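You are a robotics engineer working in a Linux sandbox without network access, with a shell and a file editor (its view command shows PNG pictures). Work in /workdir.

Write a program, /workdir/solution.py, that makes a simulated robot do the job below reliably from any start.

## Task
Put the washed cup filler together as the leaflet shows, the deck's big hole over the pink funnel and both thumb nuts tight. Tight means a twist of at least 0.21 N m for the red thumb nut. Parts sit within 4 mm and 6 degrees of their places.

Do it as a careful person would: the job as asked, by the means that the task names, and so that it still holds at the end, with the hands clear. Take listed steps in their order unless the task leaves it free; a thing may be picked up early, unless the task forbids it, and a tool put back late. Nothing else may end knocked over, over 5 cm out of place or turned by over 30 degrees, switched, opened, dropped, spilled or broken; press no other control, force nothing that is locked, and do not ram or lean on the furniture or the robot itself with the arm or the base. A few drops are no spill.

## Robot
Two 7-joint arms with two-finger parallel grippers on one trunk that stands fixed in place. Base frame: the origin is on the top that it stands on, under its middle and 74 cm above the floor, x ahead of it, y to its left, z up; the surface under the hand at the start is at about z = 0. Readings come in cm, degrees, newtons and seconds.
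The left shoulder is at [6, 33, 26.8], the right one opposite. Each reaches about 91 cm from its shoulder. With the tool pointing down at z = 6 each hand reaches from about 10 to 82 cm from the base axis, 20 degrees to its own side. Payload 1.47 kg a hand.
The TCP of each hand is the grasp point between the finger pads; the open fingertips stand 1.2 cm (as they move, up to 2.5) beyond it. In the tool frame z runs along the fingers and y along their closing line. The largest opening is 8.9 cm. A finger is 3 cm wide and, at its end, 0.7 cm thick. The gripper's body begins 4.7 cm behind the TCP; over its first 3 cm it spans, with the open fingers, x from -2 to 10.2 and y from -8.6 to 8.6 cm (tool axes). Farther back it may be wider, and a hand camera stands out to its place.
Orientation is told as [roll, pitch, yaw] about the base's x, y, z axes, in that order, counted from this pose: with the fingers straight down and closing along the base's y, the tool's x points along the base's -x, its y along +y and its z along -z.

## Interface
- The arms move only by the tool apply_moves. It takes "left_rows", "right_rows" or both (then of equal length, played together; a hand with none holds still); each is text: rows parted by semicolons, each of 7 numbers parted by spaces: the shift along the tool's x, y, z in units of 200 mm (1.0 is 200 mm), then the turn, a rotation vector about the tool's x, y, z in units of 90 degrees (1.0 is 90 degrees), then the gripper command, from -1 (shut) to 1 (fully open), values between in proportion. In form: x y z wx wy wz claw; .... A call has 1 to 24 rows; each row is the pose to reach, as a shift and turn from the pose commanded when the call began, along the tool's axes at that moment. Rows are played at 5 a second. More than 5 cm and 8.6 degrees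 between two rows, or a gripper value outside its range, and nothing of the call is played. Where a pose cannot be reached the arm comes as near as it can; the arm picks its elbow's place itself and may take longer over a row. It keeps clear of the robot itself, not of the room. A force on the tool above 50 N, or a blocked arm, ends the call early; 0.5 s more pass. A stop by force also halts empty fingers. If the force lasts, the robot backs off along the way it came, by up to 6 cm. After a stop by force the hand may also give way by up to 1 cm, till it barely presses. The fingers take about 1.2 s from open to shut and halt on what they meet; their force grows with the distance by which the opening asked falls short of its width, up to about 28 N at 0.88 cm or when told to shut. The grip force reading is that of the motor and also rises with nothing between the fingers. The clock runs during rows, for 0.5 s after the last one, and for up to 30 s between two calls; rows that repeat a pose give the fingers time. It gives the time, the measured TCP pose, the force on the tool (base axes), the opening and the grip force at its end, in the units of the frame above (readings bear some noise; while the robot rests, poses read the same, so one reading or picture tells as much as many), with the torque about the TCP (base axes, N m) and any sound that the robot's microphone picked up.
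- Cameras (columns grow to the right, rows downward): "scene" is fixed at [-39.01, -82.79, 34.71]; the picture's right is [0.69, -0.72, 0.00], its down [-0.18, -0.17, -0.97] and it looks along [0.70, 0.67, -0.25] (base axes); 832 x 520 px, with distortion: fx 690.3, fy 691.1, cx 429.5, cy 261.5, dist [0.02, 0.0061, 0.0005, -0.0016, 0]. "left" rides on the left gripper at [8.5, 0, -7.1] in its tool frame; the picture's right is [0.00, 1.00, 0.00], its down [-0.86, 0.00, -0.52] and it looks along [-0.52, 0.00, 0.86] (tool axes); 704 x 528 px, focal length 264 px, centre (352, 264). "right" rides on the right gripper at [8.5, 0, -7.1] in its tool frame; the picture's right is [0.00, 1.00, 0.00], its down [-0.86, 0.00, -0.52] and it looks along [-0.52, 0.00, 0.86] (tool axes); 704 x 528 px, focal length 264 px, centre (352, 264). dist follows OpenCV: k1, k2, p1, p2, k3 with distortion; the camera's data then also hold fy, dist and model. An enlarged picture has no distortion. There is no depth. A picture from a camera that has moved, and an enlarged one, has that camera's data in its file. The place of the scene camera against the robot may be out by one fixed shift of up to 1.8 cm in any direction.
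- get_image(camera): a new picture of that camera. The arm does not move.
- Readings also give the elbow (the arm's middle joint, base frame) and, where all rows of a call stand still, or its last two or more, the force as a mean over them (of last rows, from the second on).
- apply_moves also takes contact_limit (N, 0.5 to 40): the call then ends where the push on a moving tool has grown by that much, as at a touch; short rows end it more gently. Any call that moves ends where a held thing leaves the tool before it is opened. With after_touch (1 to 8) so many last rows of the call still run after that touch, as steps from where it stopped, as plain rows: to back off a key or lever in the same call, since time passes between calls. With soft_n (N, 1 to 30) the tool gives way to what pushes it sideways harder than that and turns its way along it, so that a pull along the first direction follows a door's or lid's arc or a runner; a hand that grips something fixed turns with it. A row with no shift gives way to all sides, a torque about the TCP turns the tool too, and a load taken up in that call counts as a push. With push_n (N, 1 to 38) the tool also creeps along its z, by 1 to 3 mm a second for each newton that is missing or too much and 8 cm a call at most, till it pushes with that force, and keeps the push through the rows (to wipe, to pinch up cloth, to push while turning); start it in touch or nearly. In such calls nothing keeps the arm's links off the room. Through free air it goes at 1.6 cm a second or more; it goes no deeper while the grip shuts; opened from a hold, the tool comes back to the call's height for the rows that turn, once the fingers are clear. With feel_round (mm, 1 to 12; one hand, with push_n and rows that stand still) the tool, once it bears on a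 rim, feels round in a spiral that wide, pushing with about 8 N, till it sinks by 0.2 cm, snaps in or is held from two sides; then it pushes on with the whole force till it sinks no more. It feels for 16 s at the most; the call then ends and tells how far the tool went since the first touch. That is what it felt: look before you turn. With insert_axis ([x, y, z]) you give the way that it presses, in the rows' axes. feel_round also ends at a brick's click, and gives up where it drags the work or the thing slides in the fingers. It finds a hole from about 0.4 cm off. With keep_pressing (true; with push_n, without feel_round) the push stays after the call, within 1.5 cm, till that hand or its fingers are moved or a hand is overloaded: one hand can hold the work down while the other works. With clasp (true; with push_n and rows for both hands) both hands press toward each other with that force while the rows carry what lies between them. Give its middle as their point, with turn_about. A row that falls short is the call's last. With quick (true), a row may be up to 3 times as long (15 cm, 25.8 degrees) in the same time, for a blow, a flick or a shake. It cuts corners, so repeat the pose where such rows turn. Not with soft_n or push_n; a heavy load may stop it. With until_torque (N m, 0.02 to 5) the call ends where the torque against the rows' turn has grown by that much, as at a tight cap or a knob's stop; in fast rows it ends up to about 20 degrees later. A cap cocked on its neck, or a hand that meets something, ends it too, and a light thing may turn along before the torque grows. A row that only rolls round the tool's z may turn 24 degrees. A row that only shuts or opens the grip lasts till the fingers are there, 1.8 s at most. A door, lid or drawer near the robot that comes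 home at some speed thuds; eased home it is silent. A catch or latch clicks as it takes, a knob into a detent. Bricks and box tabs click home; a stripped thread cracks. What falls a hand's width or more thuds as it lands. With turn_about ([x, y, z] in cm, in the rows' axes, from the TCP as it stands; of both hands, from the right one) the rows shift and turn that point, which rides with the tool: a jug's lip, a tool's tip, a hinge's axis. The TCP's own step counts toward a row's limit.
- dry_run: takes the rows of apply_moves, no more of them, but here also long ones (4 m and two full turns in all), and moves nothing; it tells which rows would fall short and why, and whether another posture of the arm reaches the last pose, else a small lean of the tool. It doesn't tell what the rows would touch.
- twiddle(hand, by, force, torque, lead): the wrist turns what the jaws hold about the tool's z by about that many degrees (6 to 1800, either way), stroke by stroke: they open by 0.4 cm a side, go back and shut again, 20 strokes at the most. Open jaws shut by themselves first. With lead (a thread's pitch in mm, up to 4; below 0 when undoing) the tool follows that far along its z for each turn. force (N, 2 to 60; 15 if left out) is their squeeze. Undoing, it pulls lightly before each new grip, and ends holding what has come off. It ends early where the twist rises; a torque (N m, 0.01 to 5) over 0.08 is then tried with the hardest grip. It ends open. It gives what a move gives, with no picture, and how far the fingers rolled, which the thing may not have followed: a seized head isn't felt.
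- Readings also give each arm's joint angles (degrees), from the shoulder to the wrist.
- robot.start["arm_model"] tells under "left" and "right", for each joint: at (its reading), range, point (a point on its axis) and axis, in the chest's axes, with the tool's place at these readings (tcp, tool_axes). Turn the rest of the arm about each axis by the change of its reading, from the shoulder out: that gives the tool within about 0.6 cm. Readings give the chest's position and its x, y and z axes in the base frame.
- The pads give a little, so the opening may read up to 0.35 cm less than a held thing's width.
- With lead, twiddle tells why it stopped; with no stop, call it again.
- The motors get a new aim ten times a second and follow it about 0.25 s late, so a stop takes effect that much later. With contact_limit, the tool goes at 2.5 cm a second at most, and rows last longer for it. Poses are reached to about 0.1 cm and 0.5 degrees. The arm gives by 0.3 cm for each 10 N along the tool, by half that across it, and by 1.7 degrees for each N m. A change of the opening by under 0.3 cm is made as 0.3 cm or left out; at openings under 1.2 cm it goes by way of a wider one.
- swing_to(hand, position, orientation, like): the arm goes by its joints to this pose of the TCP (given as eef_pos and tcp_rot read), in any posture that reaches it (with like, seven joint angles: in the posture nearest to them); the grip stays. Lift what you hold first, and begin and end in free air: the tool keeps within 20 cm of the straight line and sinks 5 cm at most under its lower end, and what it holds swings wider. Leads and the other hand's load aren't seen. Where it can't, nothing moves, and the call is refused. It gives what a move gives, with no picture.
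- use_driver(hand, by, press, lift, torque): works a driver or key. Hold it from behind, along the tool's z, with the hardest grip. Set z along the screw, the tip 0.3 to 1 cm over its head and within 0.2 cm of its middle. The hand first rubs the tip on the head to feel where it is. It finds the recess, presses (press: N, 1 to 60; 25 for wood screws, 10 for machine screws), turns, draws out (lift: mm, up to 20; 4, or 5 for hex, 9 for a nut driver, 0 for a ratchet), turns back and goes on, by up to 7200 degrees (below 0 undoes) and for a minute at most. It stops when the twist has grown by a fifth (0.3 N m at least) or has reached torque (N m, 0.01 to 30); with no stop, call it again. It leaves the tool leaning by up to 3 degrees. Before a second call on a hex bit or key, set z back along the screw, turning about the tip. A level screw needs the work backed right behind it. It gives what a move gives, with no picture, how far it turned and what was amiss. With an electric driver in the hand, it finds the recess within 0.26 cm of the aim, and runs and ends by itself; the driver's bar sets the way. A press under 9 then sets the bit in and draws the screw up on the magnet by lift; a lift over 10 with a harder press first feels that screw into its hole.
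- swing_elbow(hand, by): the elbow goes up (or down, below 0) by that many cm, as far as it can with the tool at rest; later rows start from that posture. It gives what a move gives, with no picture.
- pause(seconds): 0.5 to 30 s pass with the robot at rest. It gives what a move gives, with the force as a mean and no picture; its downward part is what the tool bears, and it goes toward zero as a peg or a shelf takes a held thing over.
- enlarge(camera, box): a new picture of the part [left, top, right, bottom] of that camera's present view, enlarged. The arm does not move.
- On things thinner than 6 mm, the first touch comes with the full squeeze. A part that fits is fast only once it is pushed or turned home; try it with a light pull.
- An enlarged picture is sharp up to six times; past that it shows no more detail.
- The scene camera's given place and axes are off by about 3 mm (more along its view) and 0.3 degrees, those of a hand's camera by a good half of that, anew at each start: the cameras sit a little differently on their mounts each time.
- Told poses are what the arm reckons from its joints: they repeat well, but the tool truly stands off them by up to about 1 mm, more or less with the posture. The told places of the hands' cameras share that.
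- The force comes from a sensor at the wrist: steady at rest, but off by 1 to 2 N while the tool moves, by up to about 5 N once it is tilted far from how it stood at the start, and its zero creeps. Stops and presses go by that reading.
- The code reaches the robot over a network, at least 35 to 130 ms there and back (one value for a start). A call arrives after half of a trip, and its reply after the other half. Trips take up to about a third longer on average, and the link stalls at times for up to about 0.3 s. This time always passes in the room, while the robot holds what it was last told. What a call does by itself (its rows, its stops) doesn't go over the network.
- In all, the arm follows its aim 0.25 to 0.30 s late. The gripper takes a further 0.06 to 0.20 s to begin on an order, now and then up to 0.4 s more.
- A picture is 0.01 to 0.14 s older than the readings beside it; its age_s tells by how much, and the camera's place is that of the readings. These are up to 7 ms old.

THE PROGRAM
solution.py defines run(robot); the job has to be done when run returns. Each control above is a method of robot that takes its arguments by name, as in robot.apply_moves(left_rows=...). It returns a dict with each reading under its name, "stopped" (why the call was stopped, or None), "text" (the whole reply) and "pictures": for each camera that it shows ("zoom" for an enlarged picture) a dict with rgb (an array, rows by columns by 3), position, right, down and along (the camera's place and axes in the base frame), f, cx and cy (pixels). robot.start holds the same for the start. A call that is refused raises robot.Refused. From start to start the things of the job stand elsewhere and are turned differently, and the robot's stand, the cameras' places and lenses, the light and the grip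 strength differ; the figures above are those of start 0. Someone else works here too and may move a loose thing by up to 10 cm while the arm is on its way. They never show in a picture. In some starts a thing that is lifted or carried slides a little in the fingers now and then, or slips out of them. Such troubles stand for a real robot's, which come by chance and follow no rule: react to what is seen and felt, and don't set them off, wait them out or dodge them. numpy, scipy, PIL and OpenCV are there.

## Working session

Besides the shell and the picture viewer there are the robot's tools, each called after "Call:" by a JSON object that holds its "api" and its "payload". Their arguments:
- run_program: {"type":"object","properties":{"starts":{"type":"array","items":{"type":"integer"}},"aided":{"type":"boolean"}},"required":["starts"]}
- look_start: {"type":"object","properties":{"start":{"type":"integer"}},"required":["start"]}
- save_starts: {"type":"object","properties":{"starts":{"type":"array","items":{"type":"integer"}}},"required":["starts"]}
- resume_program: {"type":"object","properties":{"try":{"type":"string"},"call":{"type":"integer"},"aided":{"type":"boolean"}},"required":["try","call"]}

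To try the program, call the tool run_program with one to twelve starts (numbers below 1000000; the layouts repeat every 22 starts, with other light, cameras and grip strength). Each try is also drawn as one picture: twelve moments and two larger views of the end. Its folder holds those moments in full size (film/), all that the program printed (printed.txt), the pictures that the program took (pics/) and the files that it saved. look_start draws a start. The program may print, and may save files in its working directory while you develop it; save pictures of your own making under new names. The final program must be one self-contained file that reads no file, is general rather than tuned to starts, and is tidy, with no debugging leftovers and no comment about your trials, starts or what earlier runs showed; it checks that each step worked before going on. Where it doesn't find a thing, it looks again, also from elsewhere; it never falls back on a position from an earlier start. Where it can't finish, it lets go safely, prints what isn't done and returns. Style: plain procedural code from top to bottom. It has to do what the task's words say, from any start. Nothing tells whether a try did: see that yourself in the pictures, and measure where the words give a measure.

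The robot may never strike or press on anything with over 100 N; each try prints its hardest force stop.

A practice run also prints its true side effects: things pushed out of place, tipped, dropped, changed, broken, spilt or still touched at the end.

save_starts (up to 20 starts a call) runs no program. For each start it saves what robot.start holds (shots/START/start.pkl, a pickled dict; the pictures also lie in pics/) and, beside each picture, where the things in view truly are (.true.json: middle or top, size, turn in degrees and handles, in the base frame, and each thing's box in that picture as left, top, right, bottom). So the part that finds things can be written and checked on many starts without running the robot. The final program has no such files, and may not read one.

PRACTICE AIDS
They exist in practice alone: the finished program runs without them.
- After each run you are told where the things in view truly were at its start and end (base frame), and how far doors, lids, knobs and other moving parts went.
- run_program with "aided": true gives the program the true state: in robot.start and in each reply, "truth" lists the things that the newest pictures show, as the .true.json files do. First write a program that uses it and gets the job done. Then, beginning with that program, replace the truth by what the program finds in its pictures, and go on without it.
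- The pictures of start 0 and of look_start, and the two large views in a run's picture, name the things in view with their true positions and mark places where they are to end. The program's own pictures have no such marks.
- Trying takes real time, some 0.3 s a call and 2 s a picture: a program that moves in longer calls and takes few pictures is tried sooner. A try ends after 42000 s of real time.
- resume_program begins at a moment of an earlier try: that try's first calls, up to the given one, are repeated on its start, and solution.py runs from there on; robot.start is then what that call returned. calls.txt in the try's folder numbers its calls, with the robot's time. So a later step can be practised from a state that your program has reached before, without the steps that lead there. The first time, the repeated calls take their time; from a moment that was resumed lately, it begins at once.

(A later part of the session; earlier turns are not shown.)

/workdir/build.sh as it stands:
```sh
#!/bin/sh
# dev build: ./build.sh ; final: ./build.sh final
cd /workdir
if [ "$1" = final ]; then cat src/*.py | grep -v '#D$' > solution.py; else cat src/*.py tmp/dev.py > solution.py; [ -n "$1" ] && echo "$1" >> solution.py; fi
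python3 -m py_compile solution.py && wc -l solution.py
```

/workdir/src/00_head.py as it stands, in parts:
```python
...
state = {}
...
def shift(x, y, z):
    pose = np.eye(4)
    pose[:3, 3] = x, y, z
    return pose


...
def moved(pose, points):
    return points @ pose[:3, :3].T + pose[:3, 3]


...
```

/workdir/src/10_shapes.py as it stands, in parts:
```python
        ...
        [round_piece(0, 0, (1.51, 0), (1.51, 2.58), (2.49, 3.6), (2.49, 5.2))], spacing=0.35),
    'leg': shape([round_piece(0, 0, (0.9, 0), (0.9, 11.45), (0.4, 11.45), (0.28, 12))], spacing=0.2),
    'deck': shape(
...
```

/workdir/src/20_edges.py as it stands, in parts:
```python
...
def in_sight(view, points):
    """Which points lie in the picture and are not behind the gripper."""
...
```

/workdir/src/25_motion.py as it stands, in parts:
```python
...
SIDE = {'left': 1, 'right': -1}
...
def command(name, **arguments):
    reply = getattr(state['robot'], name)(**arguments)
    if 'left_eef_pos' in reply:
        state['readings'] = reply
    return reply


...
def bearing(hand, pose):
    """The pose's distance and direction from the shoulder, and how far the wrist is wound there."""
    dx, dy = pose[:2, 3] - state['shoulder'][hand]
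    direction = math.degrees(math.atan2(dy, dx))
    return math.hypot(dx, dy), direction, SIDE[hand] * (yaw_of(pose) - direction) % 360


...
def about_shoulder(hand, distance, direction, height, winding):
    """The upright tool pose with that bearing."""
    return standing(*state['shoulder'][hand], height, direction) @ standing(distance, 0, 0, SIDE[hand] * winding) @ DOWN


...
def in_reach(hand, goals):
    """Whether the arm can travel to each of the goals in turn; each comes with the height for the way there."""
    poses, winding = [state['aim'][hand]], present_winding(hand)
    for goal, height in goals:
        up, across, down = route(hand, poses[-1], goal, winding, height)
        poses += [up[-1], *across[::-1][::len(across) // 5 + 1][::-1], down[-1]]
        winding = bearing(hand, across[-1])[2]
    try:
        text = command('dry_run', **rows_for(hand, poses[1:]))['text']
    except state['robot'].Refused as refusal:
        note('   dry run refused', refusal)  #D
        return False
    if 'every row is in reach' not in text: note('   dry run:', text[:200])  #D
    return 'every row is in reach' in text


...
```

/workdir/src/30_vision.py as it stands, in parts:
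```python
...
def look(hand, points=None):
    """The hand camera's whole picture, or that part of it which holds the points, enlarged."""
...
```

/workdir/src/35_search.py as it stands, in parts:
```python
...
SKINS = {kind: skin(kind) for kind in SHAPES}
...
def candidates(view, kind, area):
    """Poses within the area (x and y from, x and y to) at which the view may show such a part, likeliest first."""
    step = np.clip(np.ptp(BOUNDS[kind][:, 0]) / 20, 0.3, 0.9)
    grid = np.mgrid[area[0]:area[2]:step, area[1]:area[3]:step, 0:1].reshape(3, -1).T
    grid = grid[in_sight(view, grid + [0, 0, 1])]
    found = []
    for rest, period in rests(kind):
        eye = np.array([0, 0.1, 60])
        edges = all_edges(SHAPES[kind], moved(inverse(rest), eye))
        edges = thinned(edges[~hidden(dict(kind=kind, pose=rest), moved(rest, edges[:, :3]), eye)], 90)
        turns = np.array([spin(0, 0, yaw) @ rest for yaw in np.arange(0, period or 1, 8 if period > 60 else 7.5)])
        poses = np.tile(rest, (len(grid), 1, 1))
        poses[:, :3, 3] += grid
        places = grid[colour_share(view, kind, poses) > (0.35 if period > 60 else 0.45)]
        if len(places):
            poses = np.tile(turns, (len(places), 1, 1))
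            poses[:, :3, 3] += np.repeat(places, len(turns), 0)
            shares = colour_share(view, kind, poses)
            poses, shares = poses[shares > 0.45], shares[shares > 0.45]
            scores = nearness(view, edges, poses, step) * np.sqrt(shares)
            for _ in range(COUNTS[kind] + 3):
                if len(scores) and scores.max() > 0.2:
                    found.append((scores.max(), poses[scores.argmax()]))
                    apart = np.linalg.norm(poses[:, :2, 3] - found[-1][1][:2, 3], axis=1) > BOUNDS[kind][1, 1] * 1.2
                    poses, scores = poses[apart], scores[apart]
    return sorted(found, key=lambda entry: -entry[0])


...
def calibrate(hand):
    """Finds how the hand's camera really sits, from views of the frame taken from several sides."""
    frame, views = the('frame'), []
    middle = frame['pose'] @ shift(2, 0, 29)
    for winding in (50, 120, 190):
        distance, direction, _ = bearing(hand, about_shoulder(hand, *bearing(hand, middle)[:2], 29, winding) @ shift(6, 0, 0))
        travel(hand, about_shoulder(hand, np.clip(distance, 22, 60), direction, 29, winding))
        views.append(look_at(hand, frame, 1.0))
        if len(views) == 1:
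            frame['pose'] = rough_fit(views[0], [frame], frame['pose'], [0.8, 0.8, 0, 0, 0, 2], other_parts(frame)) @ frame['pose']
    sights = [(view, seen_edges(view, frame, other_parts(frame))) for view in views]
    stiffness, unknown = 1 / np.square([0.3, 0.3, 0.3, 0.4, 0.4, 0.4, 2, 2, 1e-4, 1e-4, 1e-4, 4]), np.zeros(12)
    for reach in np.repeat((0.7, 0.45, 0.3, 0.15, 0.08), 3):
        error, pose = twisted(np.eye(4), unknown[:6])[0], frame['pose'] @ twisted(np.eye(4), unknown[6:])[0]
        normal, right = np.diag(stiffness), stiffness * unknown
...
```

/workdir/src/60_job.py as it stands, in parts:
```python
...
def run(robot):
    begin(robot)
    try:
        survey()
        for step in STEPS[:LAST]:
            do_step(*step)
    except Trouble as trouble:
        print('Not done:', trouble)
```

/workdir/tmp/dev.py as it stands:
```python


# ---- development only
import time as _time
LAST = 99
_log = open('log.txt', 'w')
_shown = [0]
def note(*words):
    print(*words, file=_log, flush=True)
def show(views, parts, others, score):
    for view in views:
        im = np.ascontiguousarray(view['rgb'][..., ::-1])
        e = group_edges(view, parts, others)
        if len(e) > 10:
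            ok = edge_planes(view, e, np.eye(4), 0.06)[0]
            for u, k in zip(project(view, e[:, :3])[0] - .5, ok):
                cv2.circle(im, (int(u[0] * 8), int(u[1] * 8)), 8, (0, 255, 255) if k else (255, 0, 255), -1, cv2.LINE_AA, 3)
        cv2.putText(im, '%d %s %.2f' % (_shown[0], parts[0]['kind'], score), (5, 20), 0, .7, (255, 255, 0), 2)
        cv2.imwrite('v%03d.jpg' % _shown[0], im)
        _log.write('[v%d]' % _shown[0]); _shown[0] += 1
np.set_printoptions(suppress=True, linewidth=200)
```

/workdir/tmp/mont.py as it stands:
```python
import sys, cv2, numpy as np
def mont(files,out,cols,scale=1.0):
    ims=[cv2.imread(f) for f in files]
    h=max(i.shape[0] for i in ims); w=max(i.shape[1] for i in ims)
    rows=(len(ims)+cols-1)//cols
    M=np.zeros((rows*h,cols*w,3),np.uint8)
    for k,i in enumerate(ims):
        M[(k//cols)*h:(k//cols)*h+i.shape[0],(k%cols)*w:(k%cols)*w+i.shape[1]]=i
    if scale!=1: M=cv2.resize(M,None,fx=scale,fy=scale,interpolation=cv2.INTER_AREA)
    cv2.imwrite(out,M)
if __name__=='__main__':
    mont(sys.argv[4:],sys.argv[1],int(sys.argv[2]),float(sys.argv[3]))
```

```bash
cd /workdir; cat runs/013_start0/log.txt; tail -12 runs/013_start0/calls.txt | cut -c1-200
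```

```text
[v0]   frame [ 28.3 -13.1] likely 0.67 fit 0.85
[v1]   cup wheel [43.5  8.8] likely 0.75 fit 0.87
[v2]   cover wheel [ 41.5 -32.7] likely 0.69 fit 0.93
[v3]   deck [24.9  8.3] likely 0.69 fit 0.94
[v4]   leg [  5.  -84.1] likely 0.43 fit 0.45
[v5]   leg [ 26.9 -62.9] likely 0.35 fit 0.25
[v6]   leg [  5.9 -78.3] likely 0.31 fit 0.29
[v7]   leg [  8.5 -75.7] likely 0.31 fit 0.70
[v8]   leg [  1.8 -84.2] likely 0.31 fit 0.23
[v9]   leg [ 26.3 -85. ] likely 0.30 fit 0.23
[v10]   tube [ 25.1 -27.5] likely 0.67 fit 0.98
[v11]   tube [ 28.2 -41.8] likely 0.67 fit 0.95
[v12]   tube [ 17.8 -32. ] likely 0.62 fit 0.95
[v13]   tube [ 26.2 -35.4] likely 0.61 fit 0.97
[v14]   tube [ 13.4 -24.8] likely 0.61 fit 0.96
[v15]   tube [ 20.6 -41.8] likely 0.61 fit 0.94
[v16]   nut [38.9 21.5] likely 0.55 fit 0.91
[v17]   hopper [ 44.5 -49.7] likely 0.73 fit 0.90
[v18]   bridge [ 24.6 -51.3] likely 0.65 fit 0.92
[v19]   funnel [48.9 26. ] likely 0.74 fit 0.98
[v20]   leg [22.  24.5] likely 0.63 fit 0.73
[v21]   leg [26.3 23.2] likely 0.55 fit 0.98
[v22]   nut [36.2 28.2] likely 0.75 fit 0.85
== funnel 29
calibrated left [-0.02 -0.03  0.    0.2  -0.01  0.03] [ 27.79 -13.04] 0.3 score 0.80
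[v23][v24][v25]grasp left cost 1.9 lean 0 pick [ 44.  -9. 249.] put [ 49. -70. 249.] yaw 180
[v26]   before grasp [49.1  25.88  0.05] moved [0.18 0.  ] fit 0.96
   width 5.36 27.4 [0.2, 0.3, 0.3]
   lifted 5.36 [0.1, 0.1, -0.4]
[v27]   in hand [ 0.02 -0.05 -0.05] [ 0.1 -0.1  0.1] fit 0.92
[v28]   assembly [ 27.79 -12.96  -0.02] 0.26 fit 0.94
[v29]   in hand [-0.   -0.    0.01] [ 0.1  0.1 -0. ] fit 0.86
   local [-0.    0.03  0.  ] fit 0.89
[v30]   stopped: stopped in row 16 (left hand): the force on the tool changed by as much as was asked; the commanded pose now lies on the row's line, as far along as the tool got [0.0, 0.3, 0.7]
   inserted, left [ 0.06 -0.01  0.09] [0.0, 0.3, 0.7] [-0.02, 0.01, -0.01]
   released [-0.1, 0.2, 0.1]
[v31]   check [ 0.06 -0.08  0.07] [-0.2 -0.   0. ] fit 0.95
== leg 72
calibrated right [-0.02  0.25  0.08 -0.11 -0.12  0.08] [ 27.83 -13.01] -0.17 score 0.81
[v32][v33][v34]grasp right cost 4.3 lean 0 pick [ 43. -87.  73.] put [34. 36. 65.] yaw -30
   reckon 0.23 0.3
[v35]   before grasp [  6.94 -75.35   1.17] moved [1.62 0.  ] fit 0.27
[v36]   leg [  9.  -72.3] likely 0.50 fit 0.26
[v37]   leg [  9.7 -68.2] likely 0.47 fit 0.52
[v38]   leg [  7.8 -80.5] likely 0.47 fit 0.28
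[v39]   leg [  7.3 -78.6] likely 0.44 fit 0.27
[v40]   leg [  8.  -70.4] likely 0.44 fit 0.30
[v41]   leg [  8.1 -74.9] likely 0.43 fit 0.25
TROUBLE the leg was no longer where it had been seen
   reckon 0.29 0.37
[v42]   leg [  4.4 -10.7] likely 0.35 fit 0.54
[v43]   leg [  0.6 -14. ] likely 0.34 fit 0.29
[v44]   leg [ 28.1 -84.9] likely 0.33 fit 0.22
[v45]   leg [  3.7 -12.4] likely 0.33 fit 0.27
[v46]   leg [  6.2 -12.6] likely 0.32 fit 0.59
[v47]   leg [  4.6 -12. ] likely 0.32 fit 0.56
[v48]   leg [18.  25.8] likely 0.55 fit 0.97
== leg 121
   dry run: right hand would fall short: row 6, 7, 8, 9, 10, 11, 12, 13 (row 6: the arm would meet the robot's body; short by 5.1 cm and 60.0 degrees; another posture of the arm reaches the last pose)
   dry run: right hand would fall short: row 6, 7, 8, 9, 10, 11, 12, 13 (row 6: the arm would meet the robot's body; short by 4.4 cm and 52.0 degrees; another posture of the arm reaches the last pose)
   dry run: right hand would fall short: row 6, 7, 8, 9, 10, 11, 12, 13 (row 6: the arm would meet the robot's body; short by 3.6 cm and 43.0 degrees; another posture of the arm reaches the last pose)
   dry run: right hand would fall short: row 6, 7, 8, 9, 10, 11, 12, 13 (row 6: the arm would meet the robot's body; short by 5.8 cm and 70.0 degrees; another posture of the arm reaches the last pose)
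   dry run: right hand would fall short: row 10, 11, 12, 13 (row 10: joint 7 at its end (1 is at the shoulder); short by 1.3 cm and 45.0 degrees; another posture of the arm reaches the last pose)
   dry run: right hand would fall short: row 6, 7, 8, 9, 10, 11, 12, 13 (row 6: the arm would meet the robot's body; short by 2.9 cm and 34.0 degrees; another posture of the arm reaches the last pose)
   dry run: left hand would fall short: row 12, 13 (row 12: the arm would meet the robot's body; short by 0.9 cm and 29.0 degrees; another posture of the arm reaches the last pose)
   dry run: left hand would fall short: row 11, 12 (row 11: the arm would meet the robot's body; short by 0.9 cm and 29.0 degrees; another posture of the arm reaches the last pose)
   dry run: left hand would fall short: row 12, 13 (row 12: the arm would meet the robot's body; short by 1.0 cm and 31.0 degrees; another posture of the arm reaches the last pose)
   dry run: left hand would fall short: row 11, 12, 13 (row 11: the arm would meet the robot's body; short by 1.2 cm and 48.0 degrees; another posture of the arm reaches the last pose)
   dry run: right hand would fall short: row 14 (row 14: the arm would meet the robot's body; short by 10.5 cm and 0.0 degrees; another posture of the arm reaches the last pose)
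   dry run: left hand would fall short: row 12, 13 (row 12: the arm would meet the robot's body; short by 0.9 cm and 29.0 degrees; another posture of the arm reaches the last pose)
   dry run: right hand would fall short: row 14 (row 14: the arm would meet the robot's body; short by 10.5 cm and 0.0 degrees; another posture of the arm reaches the last pose)
   dry run: right hand would fall short: row 13 (row 13: the arm would meet the robot's body; short by 10.5 cm and 0.0 degrees; another posture of the arm reaches the last pose)
   dry run: right hand would fall short: row 11, 12, 13 (row 11: the arm would meet the robot's body; short by 0.6 cm and 21.0 degrees; another posture of the arm reaches the last pose)
   dry run: right hand would fall short: row 14 (row 14: the arm would meet the robot's body; short by 10.5 cm and 0.0 degrees; another posture of the arm reaches the last pose)
   dry run: right hand would fall short: row 14 (row 14: the arm would meet the robot's body; short by 10.5 cm and 0.0 degrees; another posture of the arm reaches the last pose)
   dry run: right hand would fall short: row 14 (row 14: the arm would meet the robot's body; short by 10.5 cm and 0.0 degrees; another posture of the arm reaches the last pose)
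   dry run: left hand would fall short: row 12, 13 (row 12: the arm would meet the robot's body; short by 1.0 cm and 29.0 degrees; another posture of the arm reaches the last pose)
grasp right cost 6.4 lean 10 pick [ 60.  75. 265.] put [ 34.  36. 256.] yaw 140
   reckon 0.25 0.1
[v49]   before grasp [22.32 24.55  1.17] moved [0.29 0.  ] fit 0.96
   width 1.79 27.3 [-0.1, 0.1, 0.4]
   lifted 1.79 [-0.3, 0.1, -0.3]
[v50]   in hand [-0.2   0.02  0.17] [ 0.1  1.  -0.7] fit 0.96
[v51]   assembly [ 27.82 -12.99  -0.03] -0.08 fit 0.80
[v52]   in hand [ 0.01 -0.   -0.  ] [0. 0. 0.] fit 0.92
   local [-0.01  0.03 -0.03] fit 0.78
[v53]   inserted, left [-0.01  0.11 -0.16] [-0.9, 0.0, 1.0] [-0.06, -0.07, 0.01]
   released [-0.5, 0.3, 0.1]
[v54]   check [ 0.06  0.07 -0.13] [ 0.  -0.5  0. ] fit 0.98
== leg 170
grasp right cost 1.5 lean 0 pick [ 60.  70. 170.] put [ 32.  54. 164.] yaw -110
[v55]   before grasp [26.54 23.21  1.19] moved [0.29 0.  ] fit 0.97
   width 1.79 28.1 [-0.3, 0.1, 0.2]
   lifted 1.79 [-0.1, 0.0, -0.5]
[v56]   in hand [-0.19  0.02  0.13] [-0.2  1.  -1. ] fit 0.92
[v57]   assembly [ 27.81 -13.04  -0.05] -0.23 fit 0.84
[v58]   in hand [-0.14  0.    0.13] [ 0.1  0.4 -0.6] fit 0.88
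   local [-0.02 -0.02  0.01] fit 0.86
[v59]   inserted, left [-0.03 -0.   -0.22] [-0.2, 0.1, -0.4] [-0.02, -0.02, -0.01]
   released [-0.1, 0.2, 0.0]
[v60]   check [ 0.07 -0.02 -0.09] [ 0.2 -0.   0. ] fit 0.95
== leg 196
grasp right cost 1.7 lean 0 pick [ 60.  78. 288.] put [ 24.  38. 288.] yaw 110
[v61]   before grasp [18.12 25.85  1.18] moved [0.12 0.  ] fit 0.96
   width 1.76 28.1 [-0.2, -0.1, 0.2]
   lifted 1.76 [-0.2, 0.1, -0.7]
   stopped: stopped in row 14 (right hand): the held thing left the tool; the commanded pose is now the measured one [-0.5, 0.0, -0.2]
145 194.0 s apply_moves
146 195.2 s apply_moves
147 196.5 s apply_moves
148 196.5 s enlarge
149 196.8 s dry_run
150 200.9 s apply_moves
151 201.0 s enlarge
152 202.2 s apply_moves
153 204.6 s apply_moves
154 206.0 s apply_moves
155 207.7 s apply_moves
156 211.0 s apply_moves
```

View /workdir/runs/013_start0/film.png

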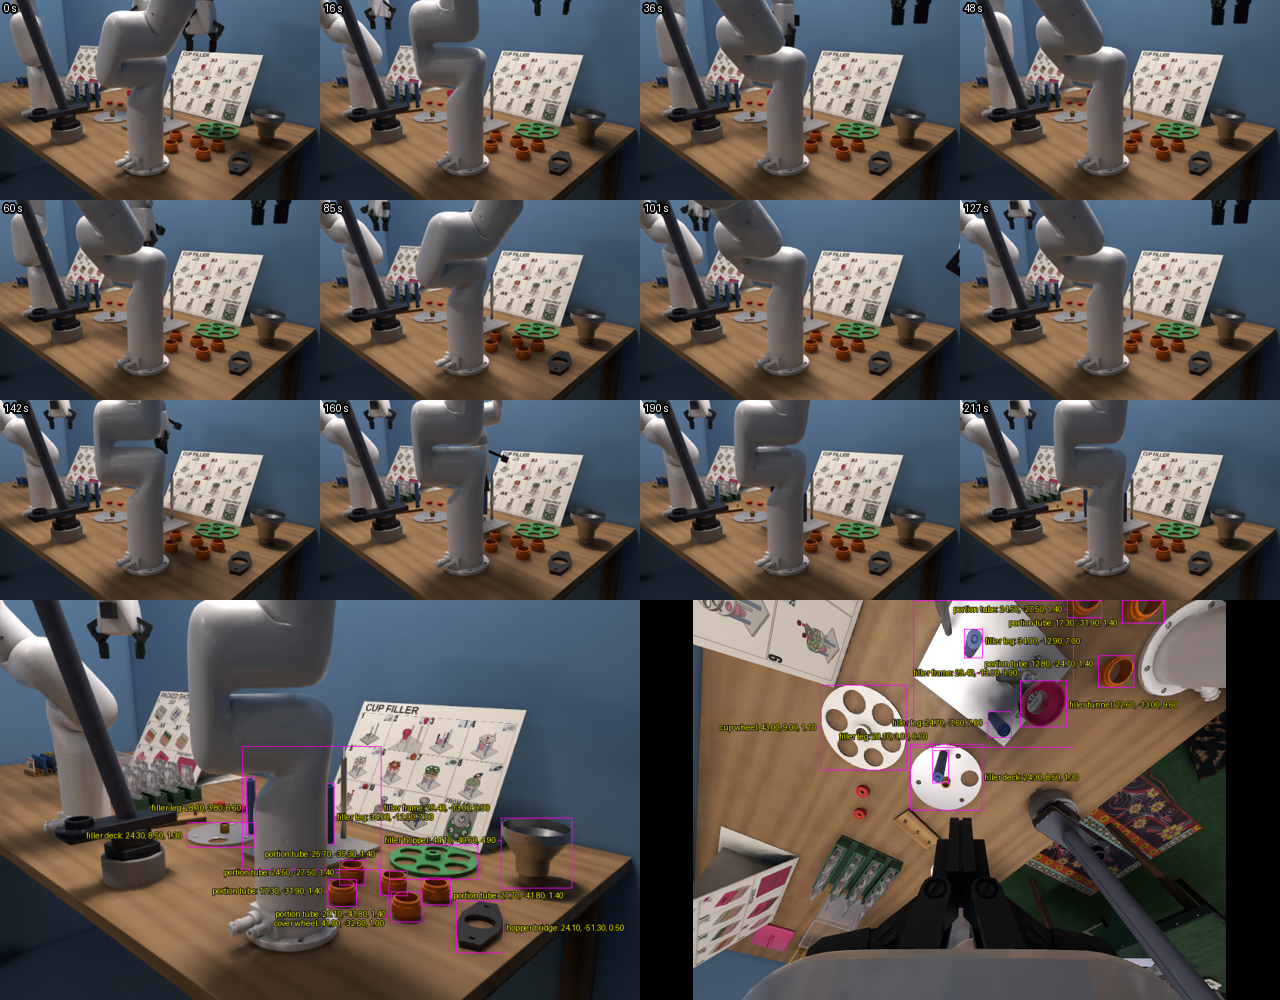

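```bash
cd /workdir/runs/013_start0 && python3 ../../tmp/mont.py ../../tmp/m1.png 3 0.9 v007.jpg v020.jpg v049.jpg v050.jpg v052.jpg v053.jpg
```

```text
(no output)
```

View /workdir/tmp/m1.png

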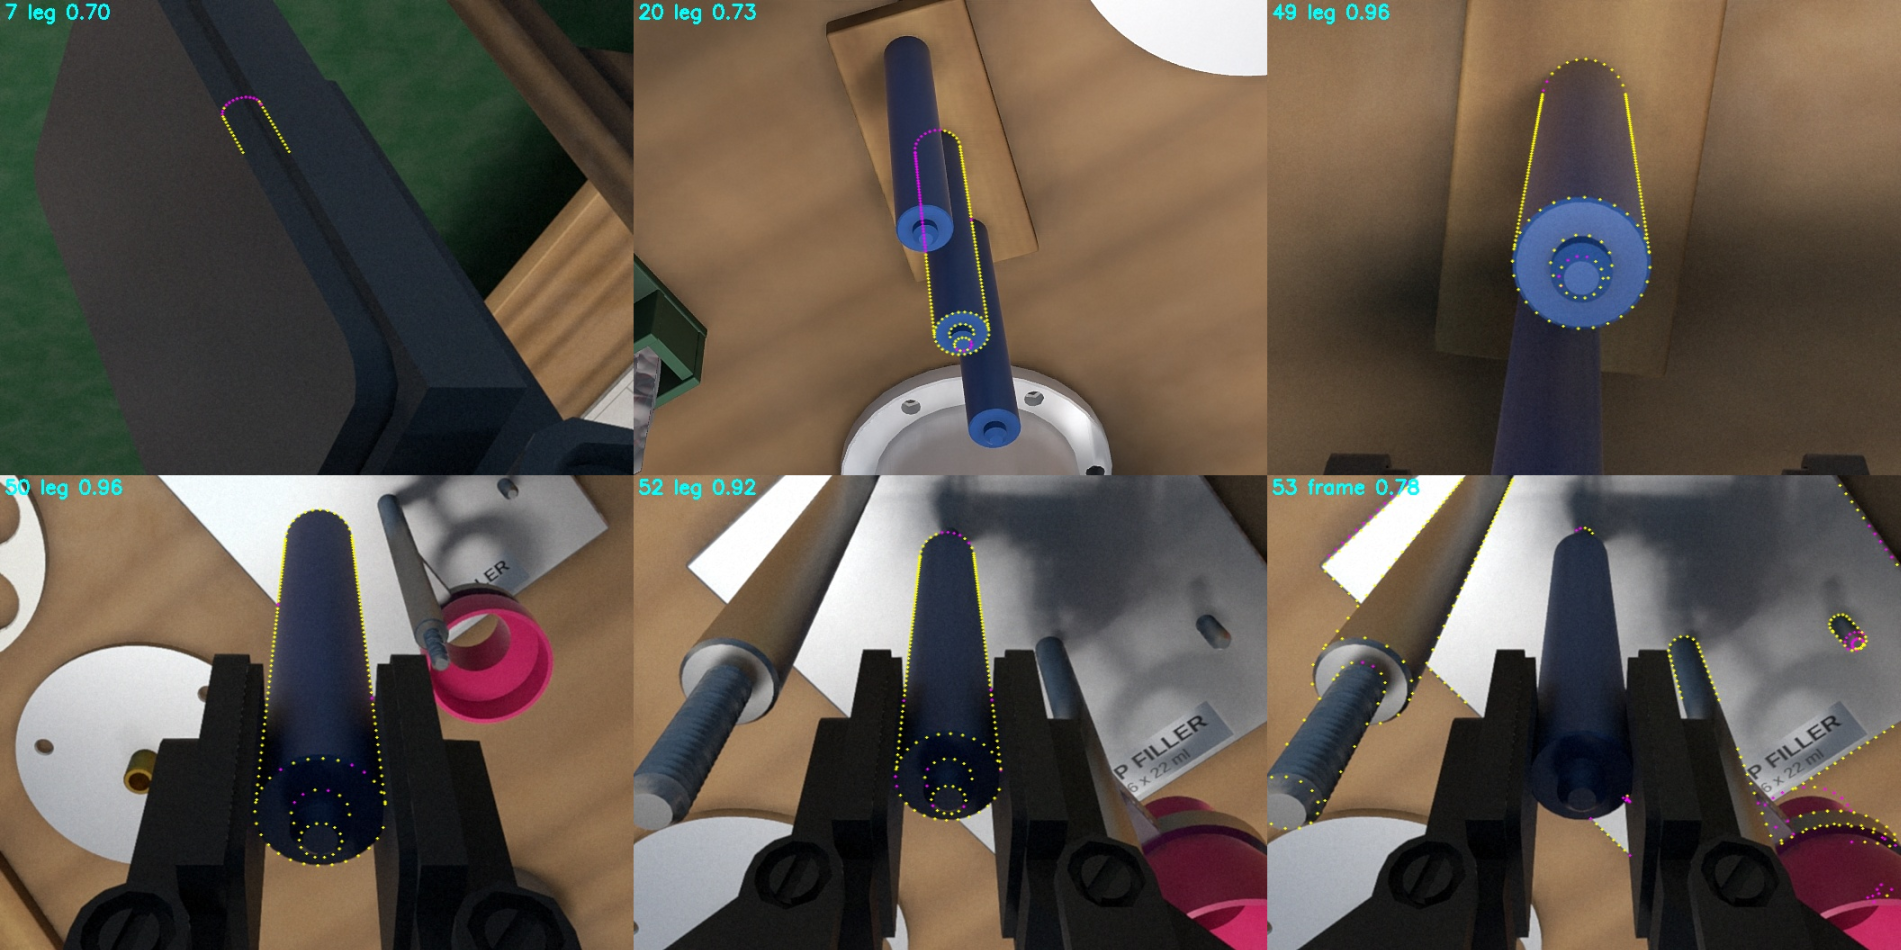

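```bash
cd /workdir && python3 - <<'E'
import re
def sub(f,a,b):
    s=open(f).read(); assert s.count(a)==1,(f,a,s.count(a)); open(f,'w').write(s.replace(a,b))
sub('src/35_search.py',"    return sorted(found, key=lambda entry: -entry[0])","""    found = [(score, pose) for score, pose in found if in_sight(view, moved(pose, SKINS[kind])).mean() > 0.8]
    return sorted(found, key=lambda entry: -entry[0])""")
sub('src/35_search.py',"""    for winding in (50, 120, 190):
        distance, direction, _ = bearing(hand, about_shoulder(hand, *bearing(hand, middle)[:2], 29, winding) @ shift(6, 0, 0))
""","""    for winding, aside in ((60, 11), (125, -11), (190, 0)):
        facing = about_shoulder(hand, *bearing(hand, middle)[:2], 29, winding)
        distance, direction, _ = bearing(hand, facing @ shift(6, SIDE[hand] * aside, 0))
""")
sub('src/25_motion.py',"note('   dry run:', text[:200])","note('   dry run:', [np.round(bearing(hand, g)) for g, h in goals], len(poses) - 1, text[:200])")
sub('src/10_shapes.py',"(0.4, 11.45), (0.28, 12))","(0.4, 11.45), (0.4, 11.8), (0.22, 12))")
sub('src/60_job.py',"""        print('Not done:', trouble)""","""        print('Not done:', trouble)
        note(state['readings']['text'][-300:]); command('pause', seconds=3); note(state['readings']['text'][-300:]); look('left'); look('right')  #D""")
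E
cat > sub.py <<'E'
def sub(f,a,b):
    f='/workdir/src/'+f if '/' not in f else f
    s=open(f).read(); assert s.count(a)==1,(f,a,s.count(a)); open(f,'w').write(s.replace(a,b))
E
./build.sh
```

```text
1050 solution.py
```

Call:
{"api": "run_program", "payload": {"starts": [1,10]}}

```text
start 1: the program ran to its end; ended at 435 s after 296 calls; force stops 0; side effects: none; picture: runs/014_start1/film.png
truly, at the start (base frame, cm): filler frame middle [34.4, -13.0, 9.9], turned -90.0 degrees; filler funnel middle [49.1, 25.0, 2.6], turned -60.0 degrees; filler leg middle [20.7, 26.2, 7.2], turned -94.0 degrees; filler leg middle [25.1, 25.9, 7.2], turned -94.0 degrees; filler leg middle [29.5, 25.6, 7.2], turned -94.0 degrees; filler deck middle [19.1, 8.2, 1.3], turned -26.0 degrees; cup wheel middle [48.0, 9.1, 1.1], turned -81.0 degrees; portion tube middle [23.6, -26.9, 1.4], turned -94.0 degrees; portion tube middle [12.6, -21.3, 1.4], turned -90.0 degrees; portion tube middle [20.3, -41.5, 1.4], turned -100.0 degrees; portion tube middle [30.8, -25.5, 1.4], turned -91.0 degrees; portion tube middle [26.6, -37.2, 1.4], turned -100.0 degrees; portion tube middle [32.7, -41.8, 1.4], turned -90.0 degrees; cover wheel middle [46.0, -32.6, 1.0], turned -65.0 degrees; hopper bridge middle [29.7, -49.2, 0.5], turned -91.0 degrees; filler hopper middle [43.8, -49.1, 4.9], turned -90.0 degrees
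truly, at the end (base frame, cm): filler frame middle [34.4, -13.0, 9.9], turned -90.0 degrees; filler funnel middle [27.7, -13.0, 9.6], turned -110.0 degrees; filler leg middle [29.7, -18.3, 7.0], turned -143.0 degrees; filler leg middle [29.7, -7.6, 7.0], turned -134.0 degrees; filler deck middle [32.8, -13.0, 14.3], turned -85.0 degrees; cup wheel middle [32.8, -13.0, 14.7], turned -90.0 degrees; portion tube middle [30.2, -17.5, 15.1], turned -93.0 degrees; portion tube middle [35.4, -17.5, 15.1], turned -152.0 degrees; portion tube middle [27.6, -13.1, 15.1], turned -34.0 degrees; portion tube middle [30.1, -8.6, 15.1], turned -51.0 degrees; portion tube middle [38.0, -13.0, 15.1], turned -61.0 degrees; portion tube middle [35.3, -8.5, 15.1], turned -88.0 degrees; cover wheel middle [32.8, -13.0, 16.8], turned -30.0 degrees; hopper bridge middle [29.7, -49.2, 0.5], turned -91.0 degrees; filler hopper middle [43.8, -49.1, 4.9], turned -90.0 degrees; red thumb nut middle [36.1, 12.0, 0.8], turned 116.0 degrees
Not done: gave up

start 10: the program ran to its end; ended at 394 s after 302 calls; force stops 0; side effects: none; picture: runs/014_start10/film.png
truly, at the start (base frame, cm): filler frame middle [34.4, -13.0, 9.9], turned -90.0 degrees; filler funnel middle [60.6, 18.3, 2.6], turned -73.0 degrees; filler leg middle [21.2, 24.5, 7.2], turned -97.0 degrees; filler leg middle [25.6, 24.0, 7.2], turned -97.0 degrees; filler leg middle [29.9, 23.5, 7.2], turned -97.0 degrees; filler deck middle [18.6, 8.1, 1.3], turned -36.0 degrees; cup wheel middle [47.0, 9.0, 1.1], turned -83.0 degrees; portion tube middle [20.2, -27.7, 1.4], turned -114.0 degrees; portion tube middle [17.5, -34.5, 1.4], turned -80.0 degrees; portion tube middle [28.9, -26.0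, 1.4], turned -85.0 degrees; portion tube middle [30.1, -34.3, 1.4], turned -95.0 degrees; portion tube middle [29.4, -41.2, 1.4], turned -81.0 degrees; cover wheel middle [46.0, -32.6, 1.0], turned -65.0 degrees; hopper bridge middle [26.2, -50.5, 0.5], turned -71.0 degrees; filler hopper middle [46.2, -50.3, 4.9], turned -97.0 degrees; red thumb nut middle [33.6, 16.1, 0.8], turned 102.0 degrees
truly, at the end (base frame, cm): filler frame middle [34.4, -13.0, 9.9], turned -90.0 degrees; filler funnel middle [27.6, -12.9, 9.6], turned -163.0 degrees; filler leg middle [29.7, -18.4, 7.0], turned -147.0 degrees; filler leg middle [29.7, -7.6, 7.0], turned -177.0 degrees; filler leg middle [39.0, -13.0, 7.0], turned 125.0 degrees; filler deck middle [32.8, -13.0, 13.8], turned -89.0 degrees; cup wheel middle [32.8, -13.0, 14.2], turned -90.0 degrees; portion tube middle [20.2, -27.7, 1.4], turned -114.0 degrees; portion tube middle [17.0, -34.8, 1.4], turned -84.0 degrees; portion tube middle [17.7, -41.2, 1.4], turned -73.0 degrees; portion tube middle [35.5, -8.6, 14.6], turned -65.0 degrees; portion tube middle [35.4, -35.1, 1.4], turned -94.0 degrees; portion tube middle [38.1, -13.0, 14.6], turned -21.0 degrees; cover wheel middle [46.0, -32.6, 1.0], turned -65.0 degrees; hopper bridge middle [26.2, -50.5, 0.5], turned -71.0 degrees; filler hopper middle [46.2, -50.3, 4.9], turned -97.0 degrees
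Not done: gave up
```

```bash
cd /workdir; sed -n '/^== funnel/,$p' runs/014_start1/log.txt | cut -c1-230 | grep -v -e 'lifted' -e 'released' | head -150
```

```text
== funnel 27
calibrated left [-0.11  0.06  0.05 -0.03  0.16 -0.09] [ 32.87 -13.02] 0.17 score 0.76
[v23][v24][v25]grasp left cost 1.9 lean 0 pick [ 44. -11. 241.] put [ 51. -65. 244.] yaw 180
[v26]   before grasp [49.08 25.05 -0.03] moved [0.25 0.  ] fit 0.96
   width 5.17 27.2 [0.2, 0.0, 0.3]
[v27]   in hand [-0.02 -0.05 -0.02] [ 0.1 -0.5 -0.9] fit 0.92
[v28]   assembly [ 32.84 -12.96  -0.04] 0.15 fit 0.94
[v29]   in hand [0.   0.   0.01] [-0.   0.1 -0. ] fit 0.86
   local [-0.    0.05 -0.01] fit 0.85
[v30]   inserted, left [0.07 0.03 0.02] [-0.2, 1.0, 4.3] [0.05, 0.14, -0.01]
[v31]   check [0.07 0.05 0.  ] [-0.2 -0.  -0. ] fit 0.96
== leg 66
grasp left cost 4.9 lean 0 pick [ 21. -21. 191.] put [ 57. -54.  84.] yaw 30
[v32]   before grasp [25.16 25.92  1.16] moved [0.18 0.  ] fit 0.94
   width 1.8 28.1 [0.2, 0.1, 0.2]
[v33]   in hand [-0.41 -0.06  0.24] [-0.5  0.7  0.5] fit 0.94
[v34]   assembly [ 32.84 -13.08  -0.05] 0.21 fit 0.92
[v35]   in hand [ 0.01  0.   -0.  ] [ 0.1 -0.  -0. ] fit 0.92
   local [ 0.02  0.02 -0.  ] fit 0.93
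[v36]   inserted, left [-0.09 -0.04 -0.19] [0.3, 0.3, 0.4] [-0.01, 0.04, 0.01]
[v37]   check [ 0.01  0.06 -0.06] [ 0.1 -0.   0. ] fit 0.98
== leg 94
grasp left cost 1.3 lean 0 pick [ 25. -18. 148.] put [ 47. -60. 150.] yaw 90
[v38]   before grasp [29.55 25.56  1.2 ] moved [0.15 0.  ] fit 0.98
   width 1.8 28.1 [0.2, 0.3, 0.0]
[v39]   in hand [-0.45 -0.05  0.34] [-0.5  1.   0.1] fit 0.94
[v40]   assembly [ 32.89 -13.    -0.06] 0.19 fit 0.91
[v41]   in hand [ 0.06 -0.   -0.05] [-0.1  0.8  0.1] fit 0.85
   local [ 0.01  0.03 -0.01] fit 0.96
[v42]   inserted, left [ 0.05 -0.03 -0.17] [-0.8, 0.3, -0.5] [-0.03, 0.1, 0.02]
[v43]   check [ 0.04  0.06 -0.08] [-0.  -0.1  0. ] fit 0.94
== leg 120
calibrated right [ 0.21  0.25  0.22  0.06 -0.26 -0.11] [ 32.89 -13.13] -0.0 score 0.83
[v44][v45][v46]grasp right cost 2.3 lean 0 pick [ 61.  76. 276.] put [ 28.  32. 281.] yaw 110
[v47]   before grasp [20.79 26.09  1.19] moved [0.08 0.  ] fit 0.97
   width 1.8 27.8 [0.2, 0.3, 0.3]
[v48]   in hand [-0.44  0.06  0.19] [ 0.2  0.7 -0. ] fit 0.95
[v49]   assembly [ 32.81 -13.08  -0.07] 1.48 fit 0.54
[v50]   in hand [0. 0. 0.] [ 0.  -0.1  0.1] fit 0.93
   local [-0.    0.02  0.01] fit 0.51
[v51]   inserted, left [-0.09  0.02 -0.17] [-0.7, 0.6, 1.2] [0.0, 0.09, -0.01]
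[v52]   check [-0.1   0.01 -0.06] [ 0.  -0.2 -0. ] fit 0.98
== deck 166
grasp right cost 3.2 lean 0 pick [ 43.  72. 227.] put [ 33.  37. 255.] yaw 141
[v53]   before grasp [19.13  8.03 -0.06] moved [0.5  0.09] fit 0.91
   width 1.91 27.7 [-0.2, 1.0, -0.2]
[v54]   in hand [-0.08  0.07 -0.03] [ 0.3  0.1 -0.3] fit 0.89
[v55]   assembly [ 32.87 -13.14  -0.03] 0.59 fit 0.69
[v56]   in hand [-0.  0.  0.] [-0.1 -0.1 -0.2] fit 0.87
   stopped: stopped in row 24 (right hand): the force on the tool changed by as much as was asked; the commanded pose now lies on the row's line, as far along as the tool got [-2.5, 2.2, -3.8]
   inserted, left [-0.1   0.09  3.09] [-2.5, 2.2, -3.8] [0.0, 0.05, -0.01]
[v57]   check [-0.03  0.05  0.6 ] [-0.1 -0.4  4. ] fit 0.85
== cup wheel 193
grasp left cost 2.7 lean 0 pick [ 49. -30. 149.] put [ 53. -60. 170.] yaw 111
[v58]   before grasp [47.98  9.09 -0.04] moved [0.49 0.15] fit 0.86
   width 2.97 27.7 [0.1, 0.2, 0.4]
[v59]   in hand [-0.01 -0.04 -0.05] [-0.   0.1  0. ] fit 0.91
[v60]   assembly [ 32.8  -13.    -0.02] 0.24 fit 0.50
[v61]   in hand [ 0.01 -0.    0.  ] [ 0.  -0.  -0.1] fit 0.89
   stopped: stopped in row 13 (left hand): the force on the tool changed by as much as was asked; the commanded pose now lies on the row's line, as far along as the tool got [0.0, 0.4, 0.7]
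   inserted, left [ 0.02 -0.05  0.58] [0.0, 0.4, 0.7] [-0.01, 0.02, 0.01]
[v62]   check [ 0.05 -0.07  0.6 ] [-0.1 -0.1 -0.1] fit 0.91
== tube 230
   reckon 0.33 0.15
grasp right cost 2.9 lean 0 pick [ 21. -12. 168.] put [ 38.  32. 172.] yaw -140
[v63]   before grasp [ 26.72 -37.36  -0.03] moved [0.28 0.  ] fit 0.99
   width 4.2 27.9 [0.3, -0.3, 0.4]
[v64]   in hand [-0.17  0.06  0.12] [ 0.2 -0.1  0.2] fit 0.95
[v65]   assembly [ 32.89 -13.15   0.01] -0.06 fit 0.55
[v66]   in hand [-0.  0.  0.] [-0. -0.  0.] fit 0.93
   local [ 0.02  0.03 -0.01] fit 0.44
[v67]   inserted, left [0.02 0.05 0.58] [0.1, 0.0, -0.3] [0.0, 0.06, -0.02]
[v68]   check [0.06 0.01 0.5 ] [-0.1 -0.  -0. ] fit 0.99
== tube 262
grasp right cost 2.7 lean 0 pick [ 28. -18.  62.] put [ 38.  39. 120.] yaw -80
[v69]   before grasp [ 32.83 -41.92  -0.02] moved [0.22 0.  ] fit 0.98
   width 4.25 26.8 [0.1, 0.2, 0.3]
[v70]   in hand [0.03 0.07 0.14] [ 0.3 -0.1  0.9] fit 0.93
[v71]   assembly [ 32.92 -13.22   0.03] 1.02 fit 0.62
[v72]   in hand [ 0.01  0.   -0.01] [-0.1  0.   0. ] fit 0.89
   local [ 0.01 -0.02  0.02] fit 0.56
[v73]   inserted, left [0.06 0.05 0.45] [-0.2, 0.0, -0.3] [0.01, -0.02, -0.02]
[v74]   check [0.06 0.02 0.46] [-0.3 -0.   0. ] fit 0.98
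== tube 285
grasp right cost 5.3 lean -18 pick [ 26.  15. 265.] put [ 34.  44. 253.] yaw 151
[v75]   before grasp [ 30.83 -25.64  -0.04] moved [0.4 0. ] fit 0.97
   width 4.29 28.0 [0.4, -0.3, 0.7]
[v76]   in hand [-0.17  0.07  0.16] [ 0.2  0.  -0.2] fit 0.94
[v77]   assembly [ 32.59 -13.07   0.09] 0.04 fit 0.64
[v78]   in hand [-0. -0.  0.] [ 0.1  0.  -0. ] fit 0.93
   local [-0.03  0.02  0.01] fit 0.57
[v79]   inserted, left [-0.01 -0.04  0.5 ] [0.6, 0.2, 0.1] [-0.04, 0.09, 0.01]
[v80]   check [ 0.03 -0.14  0.33] [-0.1 -0.2 -0. ] fit 0.98
== tube 312
grasp right cost 2.5 lean -10 pick [ 17. -31. 179.] put [ 30.  43. 183.] yaw -140
[v81]   before grasp [ 20.28 -41.66  -0.07] moved [0.37 0.  ] fit 0.99
   width 4.11 27.7 [0.0, 0.1, 0.1]
[v82]   in hand [-0.18  0.07  0.05] [-0.   0.1 -0.5] fit 0.93
[v83]   assembly [ 32.79 -13.25   0.14] 0.25 fit 0.59
[v84]   in hand [ 0.01  0.   -0.01] [ 0.2  0.1 -0. ] fit 0.89
   local [ 0.01 -0.05  0.01] fit 0.43
[v85]   inserted, left [ 0.04 -0.02  0.46] [0.0, 0.5, -0.1] [-0.03, 0.03, -0.02]
[v86]   check [ 0.04 -0.08  0.32] [-0.1 -0.   0. ] fit 0.98
== tube 334
grasp left cost 4.0 lean 0 pick [ 63. -73. 173.] put [ 56. -64. 165.] yaw 100
[v87]   before grasp [ 23.7  -26.92  -0.02] moved [0.33 0.  ] fit 0.98
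   width 4.29 26.9 [0.2, 0.3, 0.4]
[v88]   in hand [ 0.   -0.05 -0.04] [ 0.2  0.1 -0.4] fit 0.92
[v89]   assembly [ 32.88 -12.87   0.19] 0.7 fit 0.57
[v90]   in hand [-0.01 -0.    0.01] [ 0.1 -0.1 -0.2] fit 0.95
   local [-0.02 -0.    0.03] fit 0.53
[v91]   inserted, left [-0.02 -0.04  0.46] [0.1, 0.2, 0.4] [-0.03, 0.02, 0.03]
[v92]   check [-0.04 -0.05  0.29] [0.1 0.  0. ] fit 0.97
== tube 370
   reckon 0.3 0.39
grasp right cost 8.4 lean -26 pick [ 14.  60. 160.] put [ 34.  28. 187.] yaw -159
[v93]   before grasp [ 12.78 -21.4   -0.02] moved [0.33 0.  ] fit 0.98
   width 4.25 27.9 [0.0, 0.9, -0.2]
[v94]   in hand [-0.08  0.06  0.06] [-0.6  0.1 -1.1] fit 0.96
[v95]   assembly [ 32.63 -13.13   0.28] -0.0 fit 0.68
[v96]   in hand [-0.01  0.    0.01] [ 0. -0. -0.] fit 0.92
   local [-0.11 -0.02  0.04] fit 0.67
[v97]   inserted, left [-0.04  0.03  0.52] [0.6, 0.4, 0.1] [-0.05, 0.07, 0.0]
[v98]   check [0.01 0.07 0.2 ] [ 0.1 -0.2 -0. ] fit 0.98
== cover wheel 403
grasp right cost 2.2 lean 0 pick [40.  0. 65.] put [33. 37. 67.] yaw -30
[v99]   before grasp [ 46.14 -32.7   -0.02] moved [0.23 0.05] fit 0.92
   width 2.79 27.6 [0.0, 0.4, 0.2]
[v100]   in hand [-0.03  0.06  0.03] [ 0.1  0.  -0.1] fit 0.90
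[v101]   assembly [ 32.79 -13.18   0.32] 0.66 fit 0.63
[v102]   in hand [0. 0. 0.] [ 0.  0. -0.] fit 0.88
   stopped: stopped in row 20 (right hand): the force on the tool changed by as much as was asked; the commanded pose now lies on the row's line, as far along as the tool got [2.2, 4.2, -1.9]
   inserted, left [ 0.18 -0.05  1.64] [2.2, 4.2, -1.9] [0.08, -0.09, -0.03]
[v103]   check [0.24 0.01 0.19] [-0.1  0.2 -0.4] fit 0.92
== bridge 431
   dry run: [array([ 29., -34., 327.]), array([ 38.,  32., 211.])] 14 right hand would fall short: row 4, 5, 6, 10, 11, 12, 13 (row 4: joint 2, 7 at its end (1 is at the shoulder); short by 1.7 cm and 59.0 degrees; another posture
TROUBLE no way was found to take the bridge to its place
== bridge 431
   dry run: [array([ 29., -34., 327.]), array([ 38.,  32., 211.])] 14 right hand would fall short: row 4, 5, 6, 10, 11, 12, 13 (row 4: joint 2, 7 at its end (1 is at the shoulder); short by 1.7 cm and 59.0 degrees; another posture
TROUBLE no way was found to take the bridge to its place
== bridge 431
   dry run: [array([ 29., -34., 327.]), array([ 38.,  32., 211.])] 14 right hand would fall short: row 4, 5, 6, 10, 11, 12, 13 (row 4: joint 2, 7 at its end (1 is at the shoulder); short by 1.7 cm and 59.0 degrees; another posture
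TROUBLE no way was found to take the bridge to its place
th: 3.52
right_grip_force: 0.1
right_joint angles: [106.7, -52.4, -49.2, 132.7, -37.0, 88.0, -77.6]
right_elbow: [15.9, -52.1, 47.42]
right joints allow a turn about the tool's z of: [290.0, -140.0]
chest position: [-0.02, -0.01, 26.79]
chest axes: [[1.0, 0.0, 0.0], [0.0, 1.0, 0.0], [0.0, 0.0, 1.0]]
```

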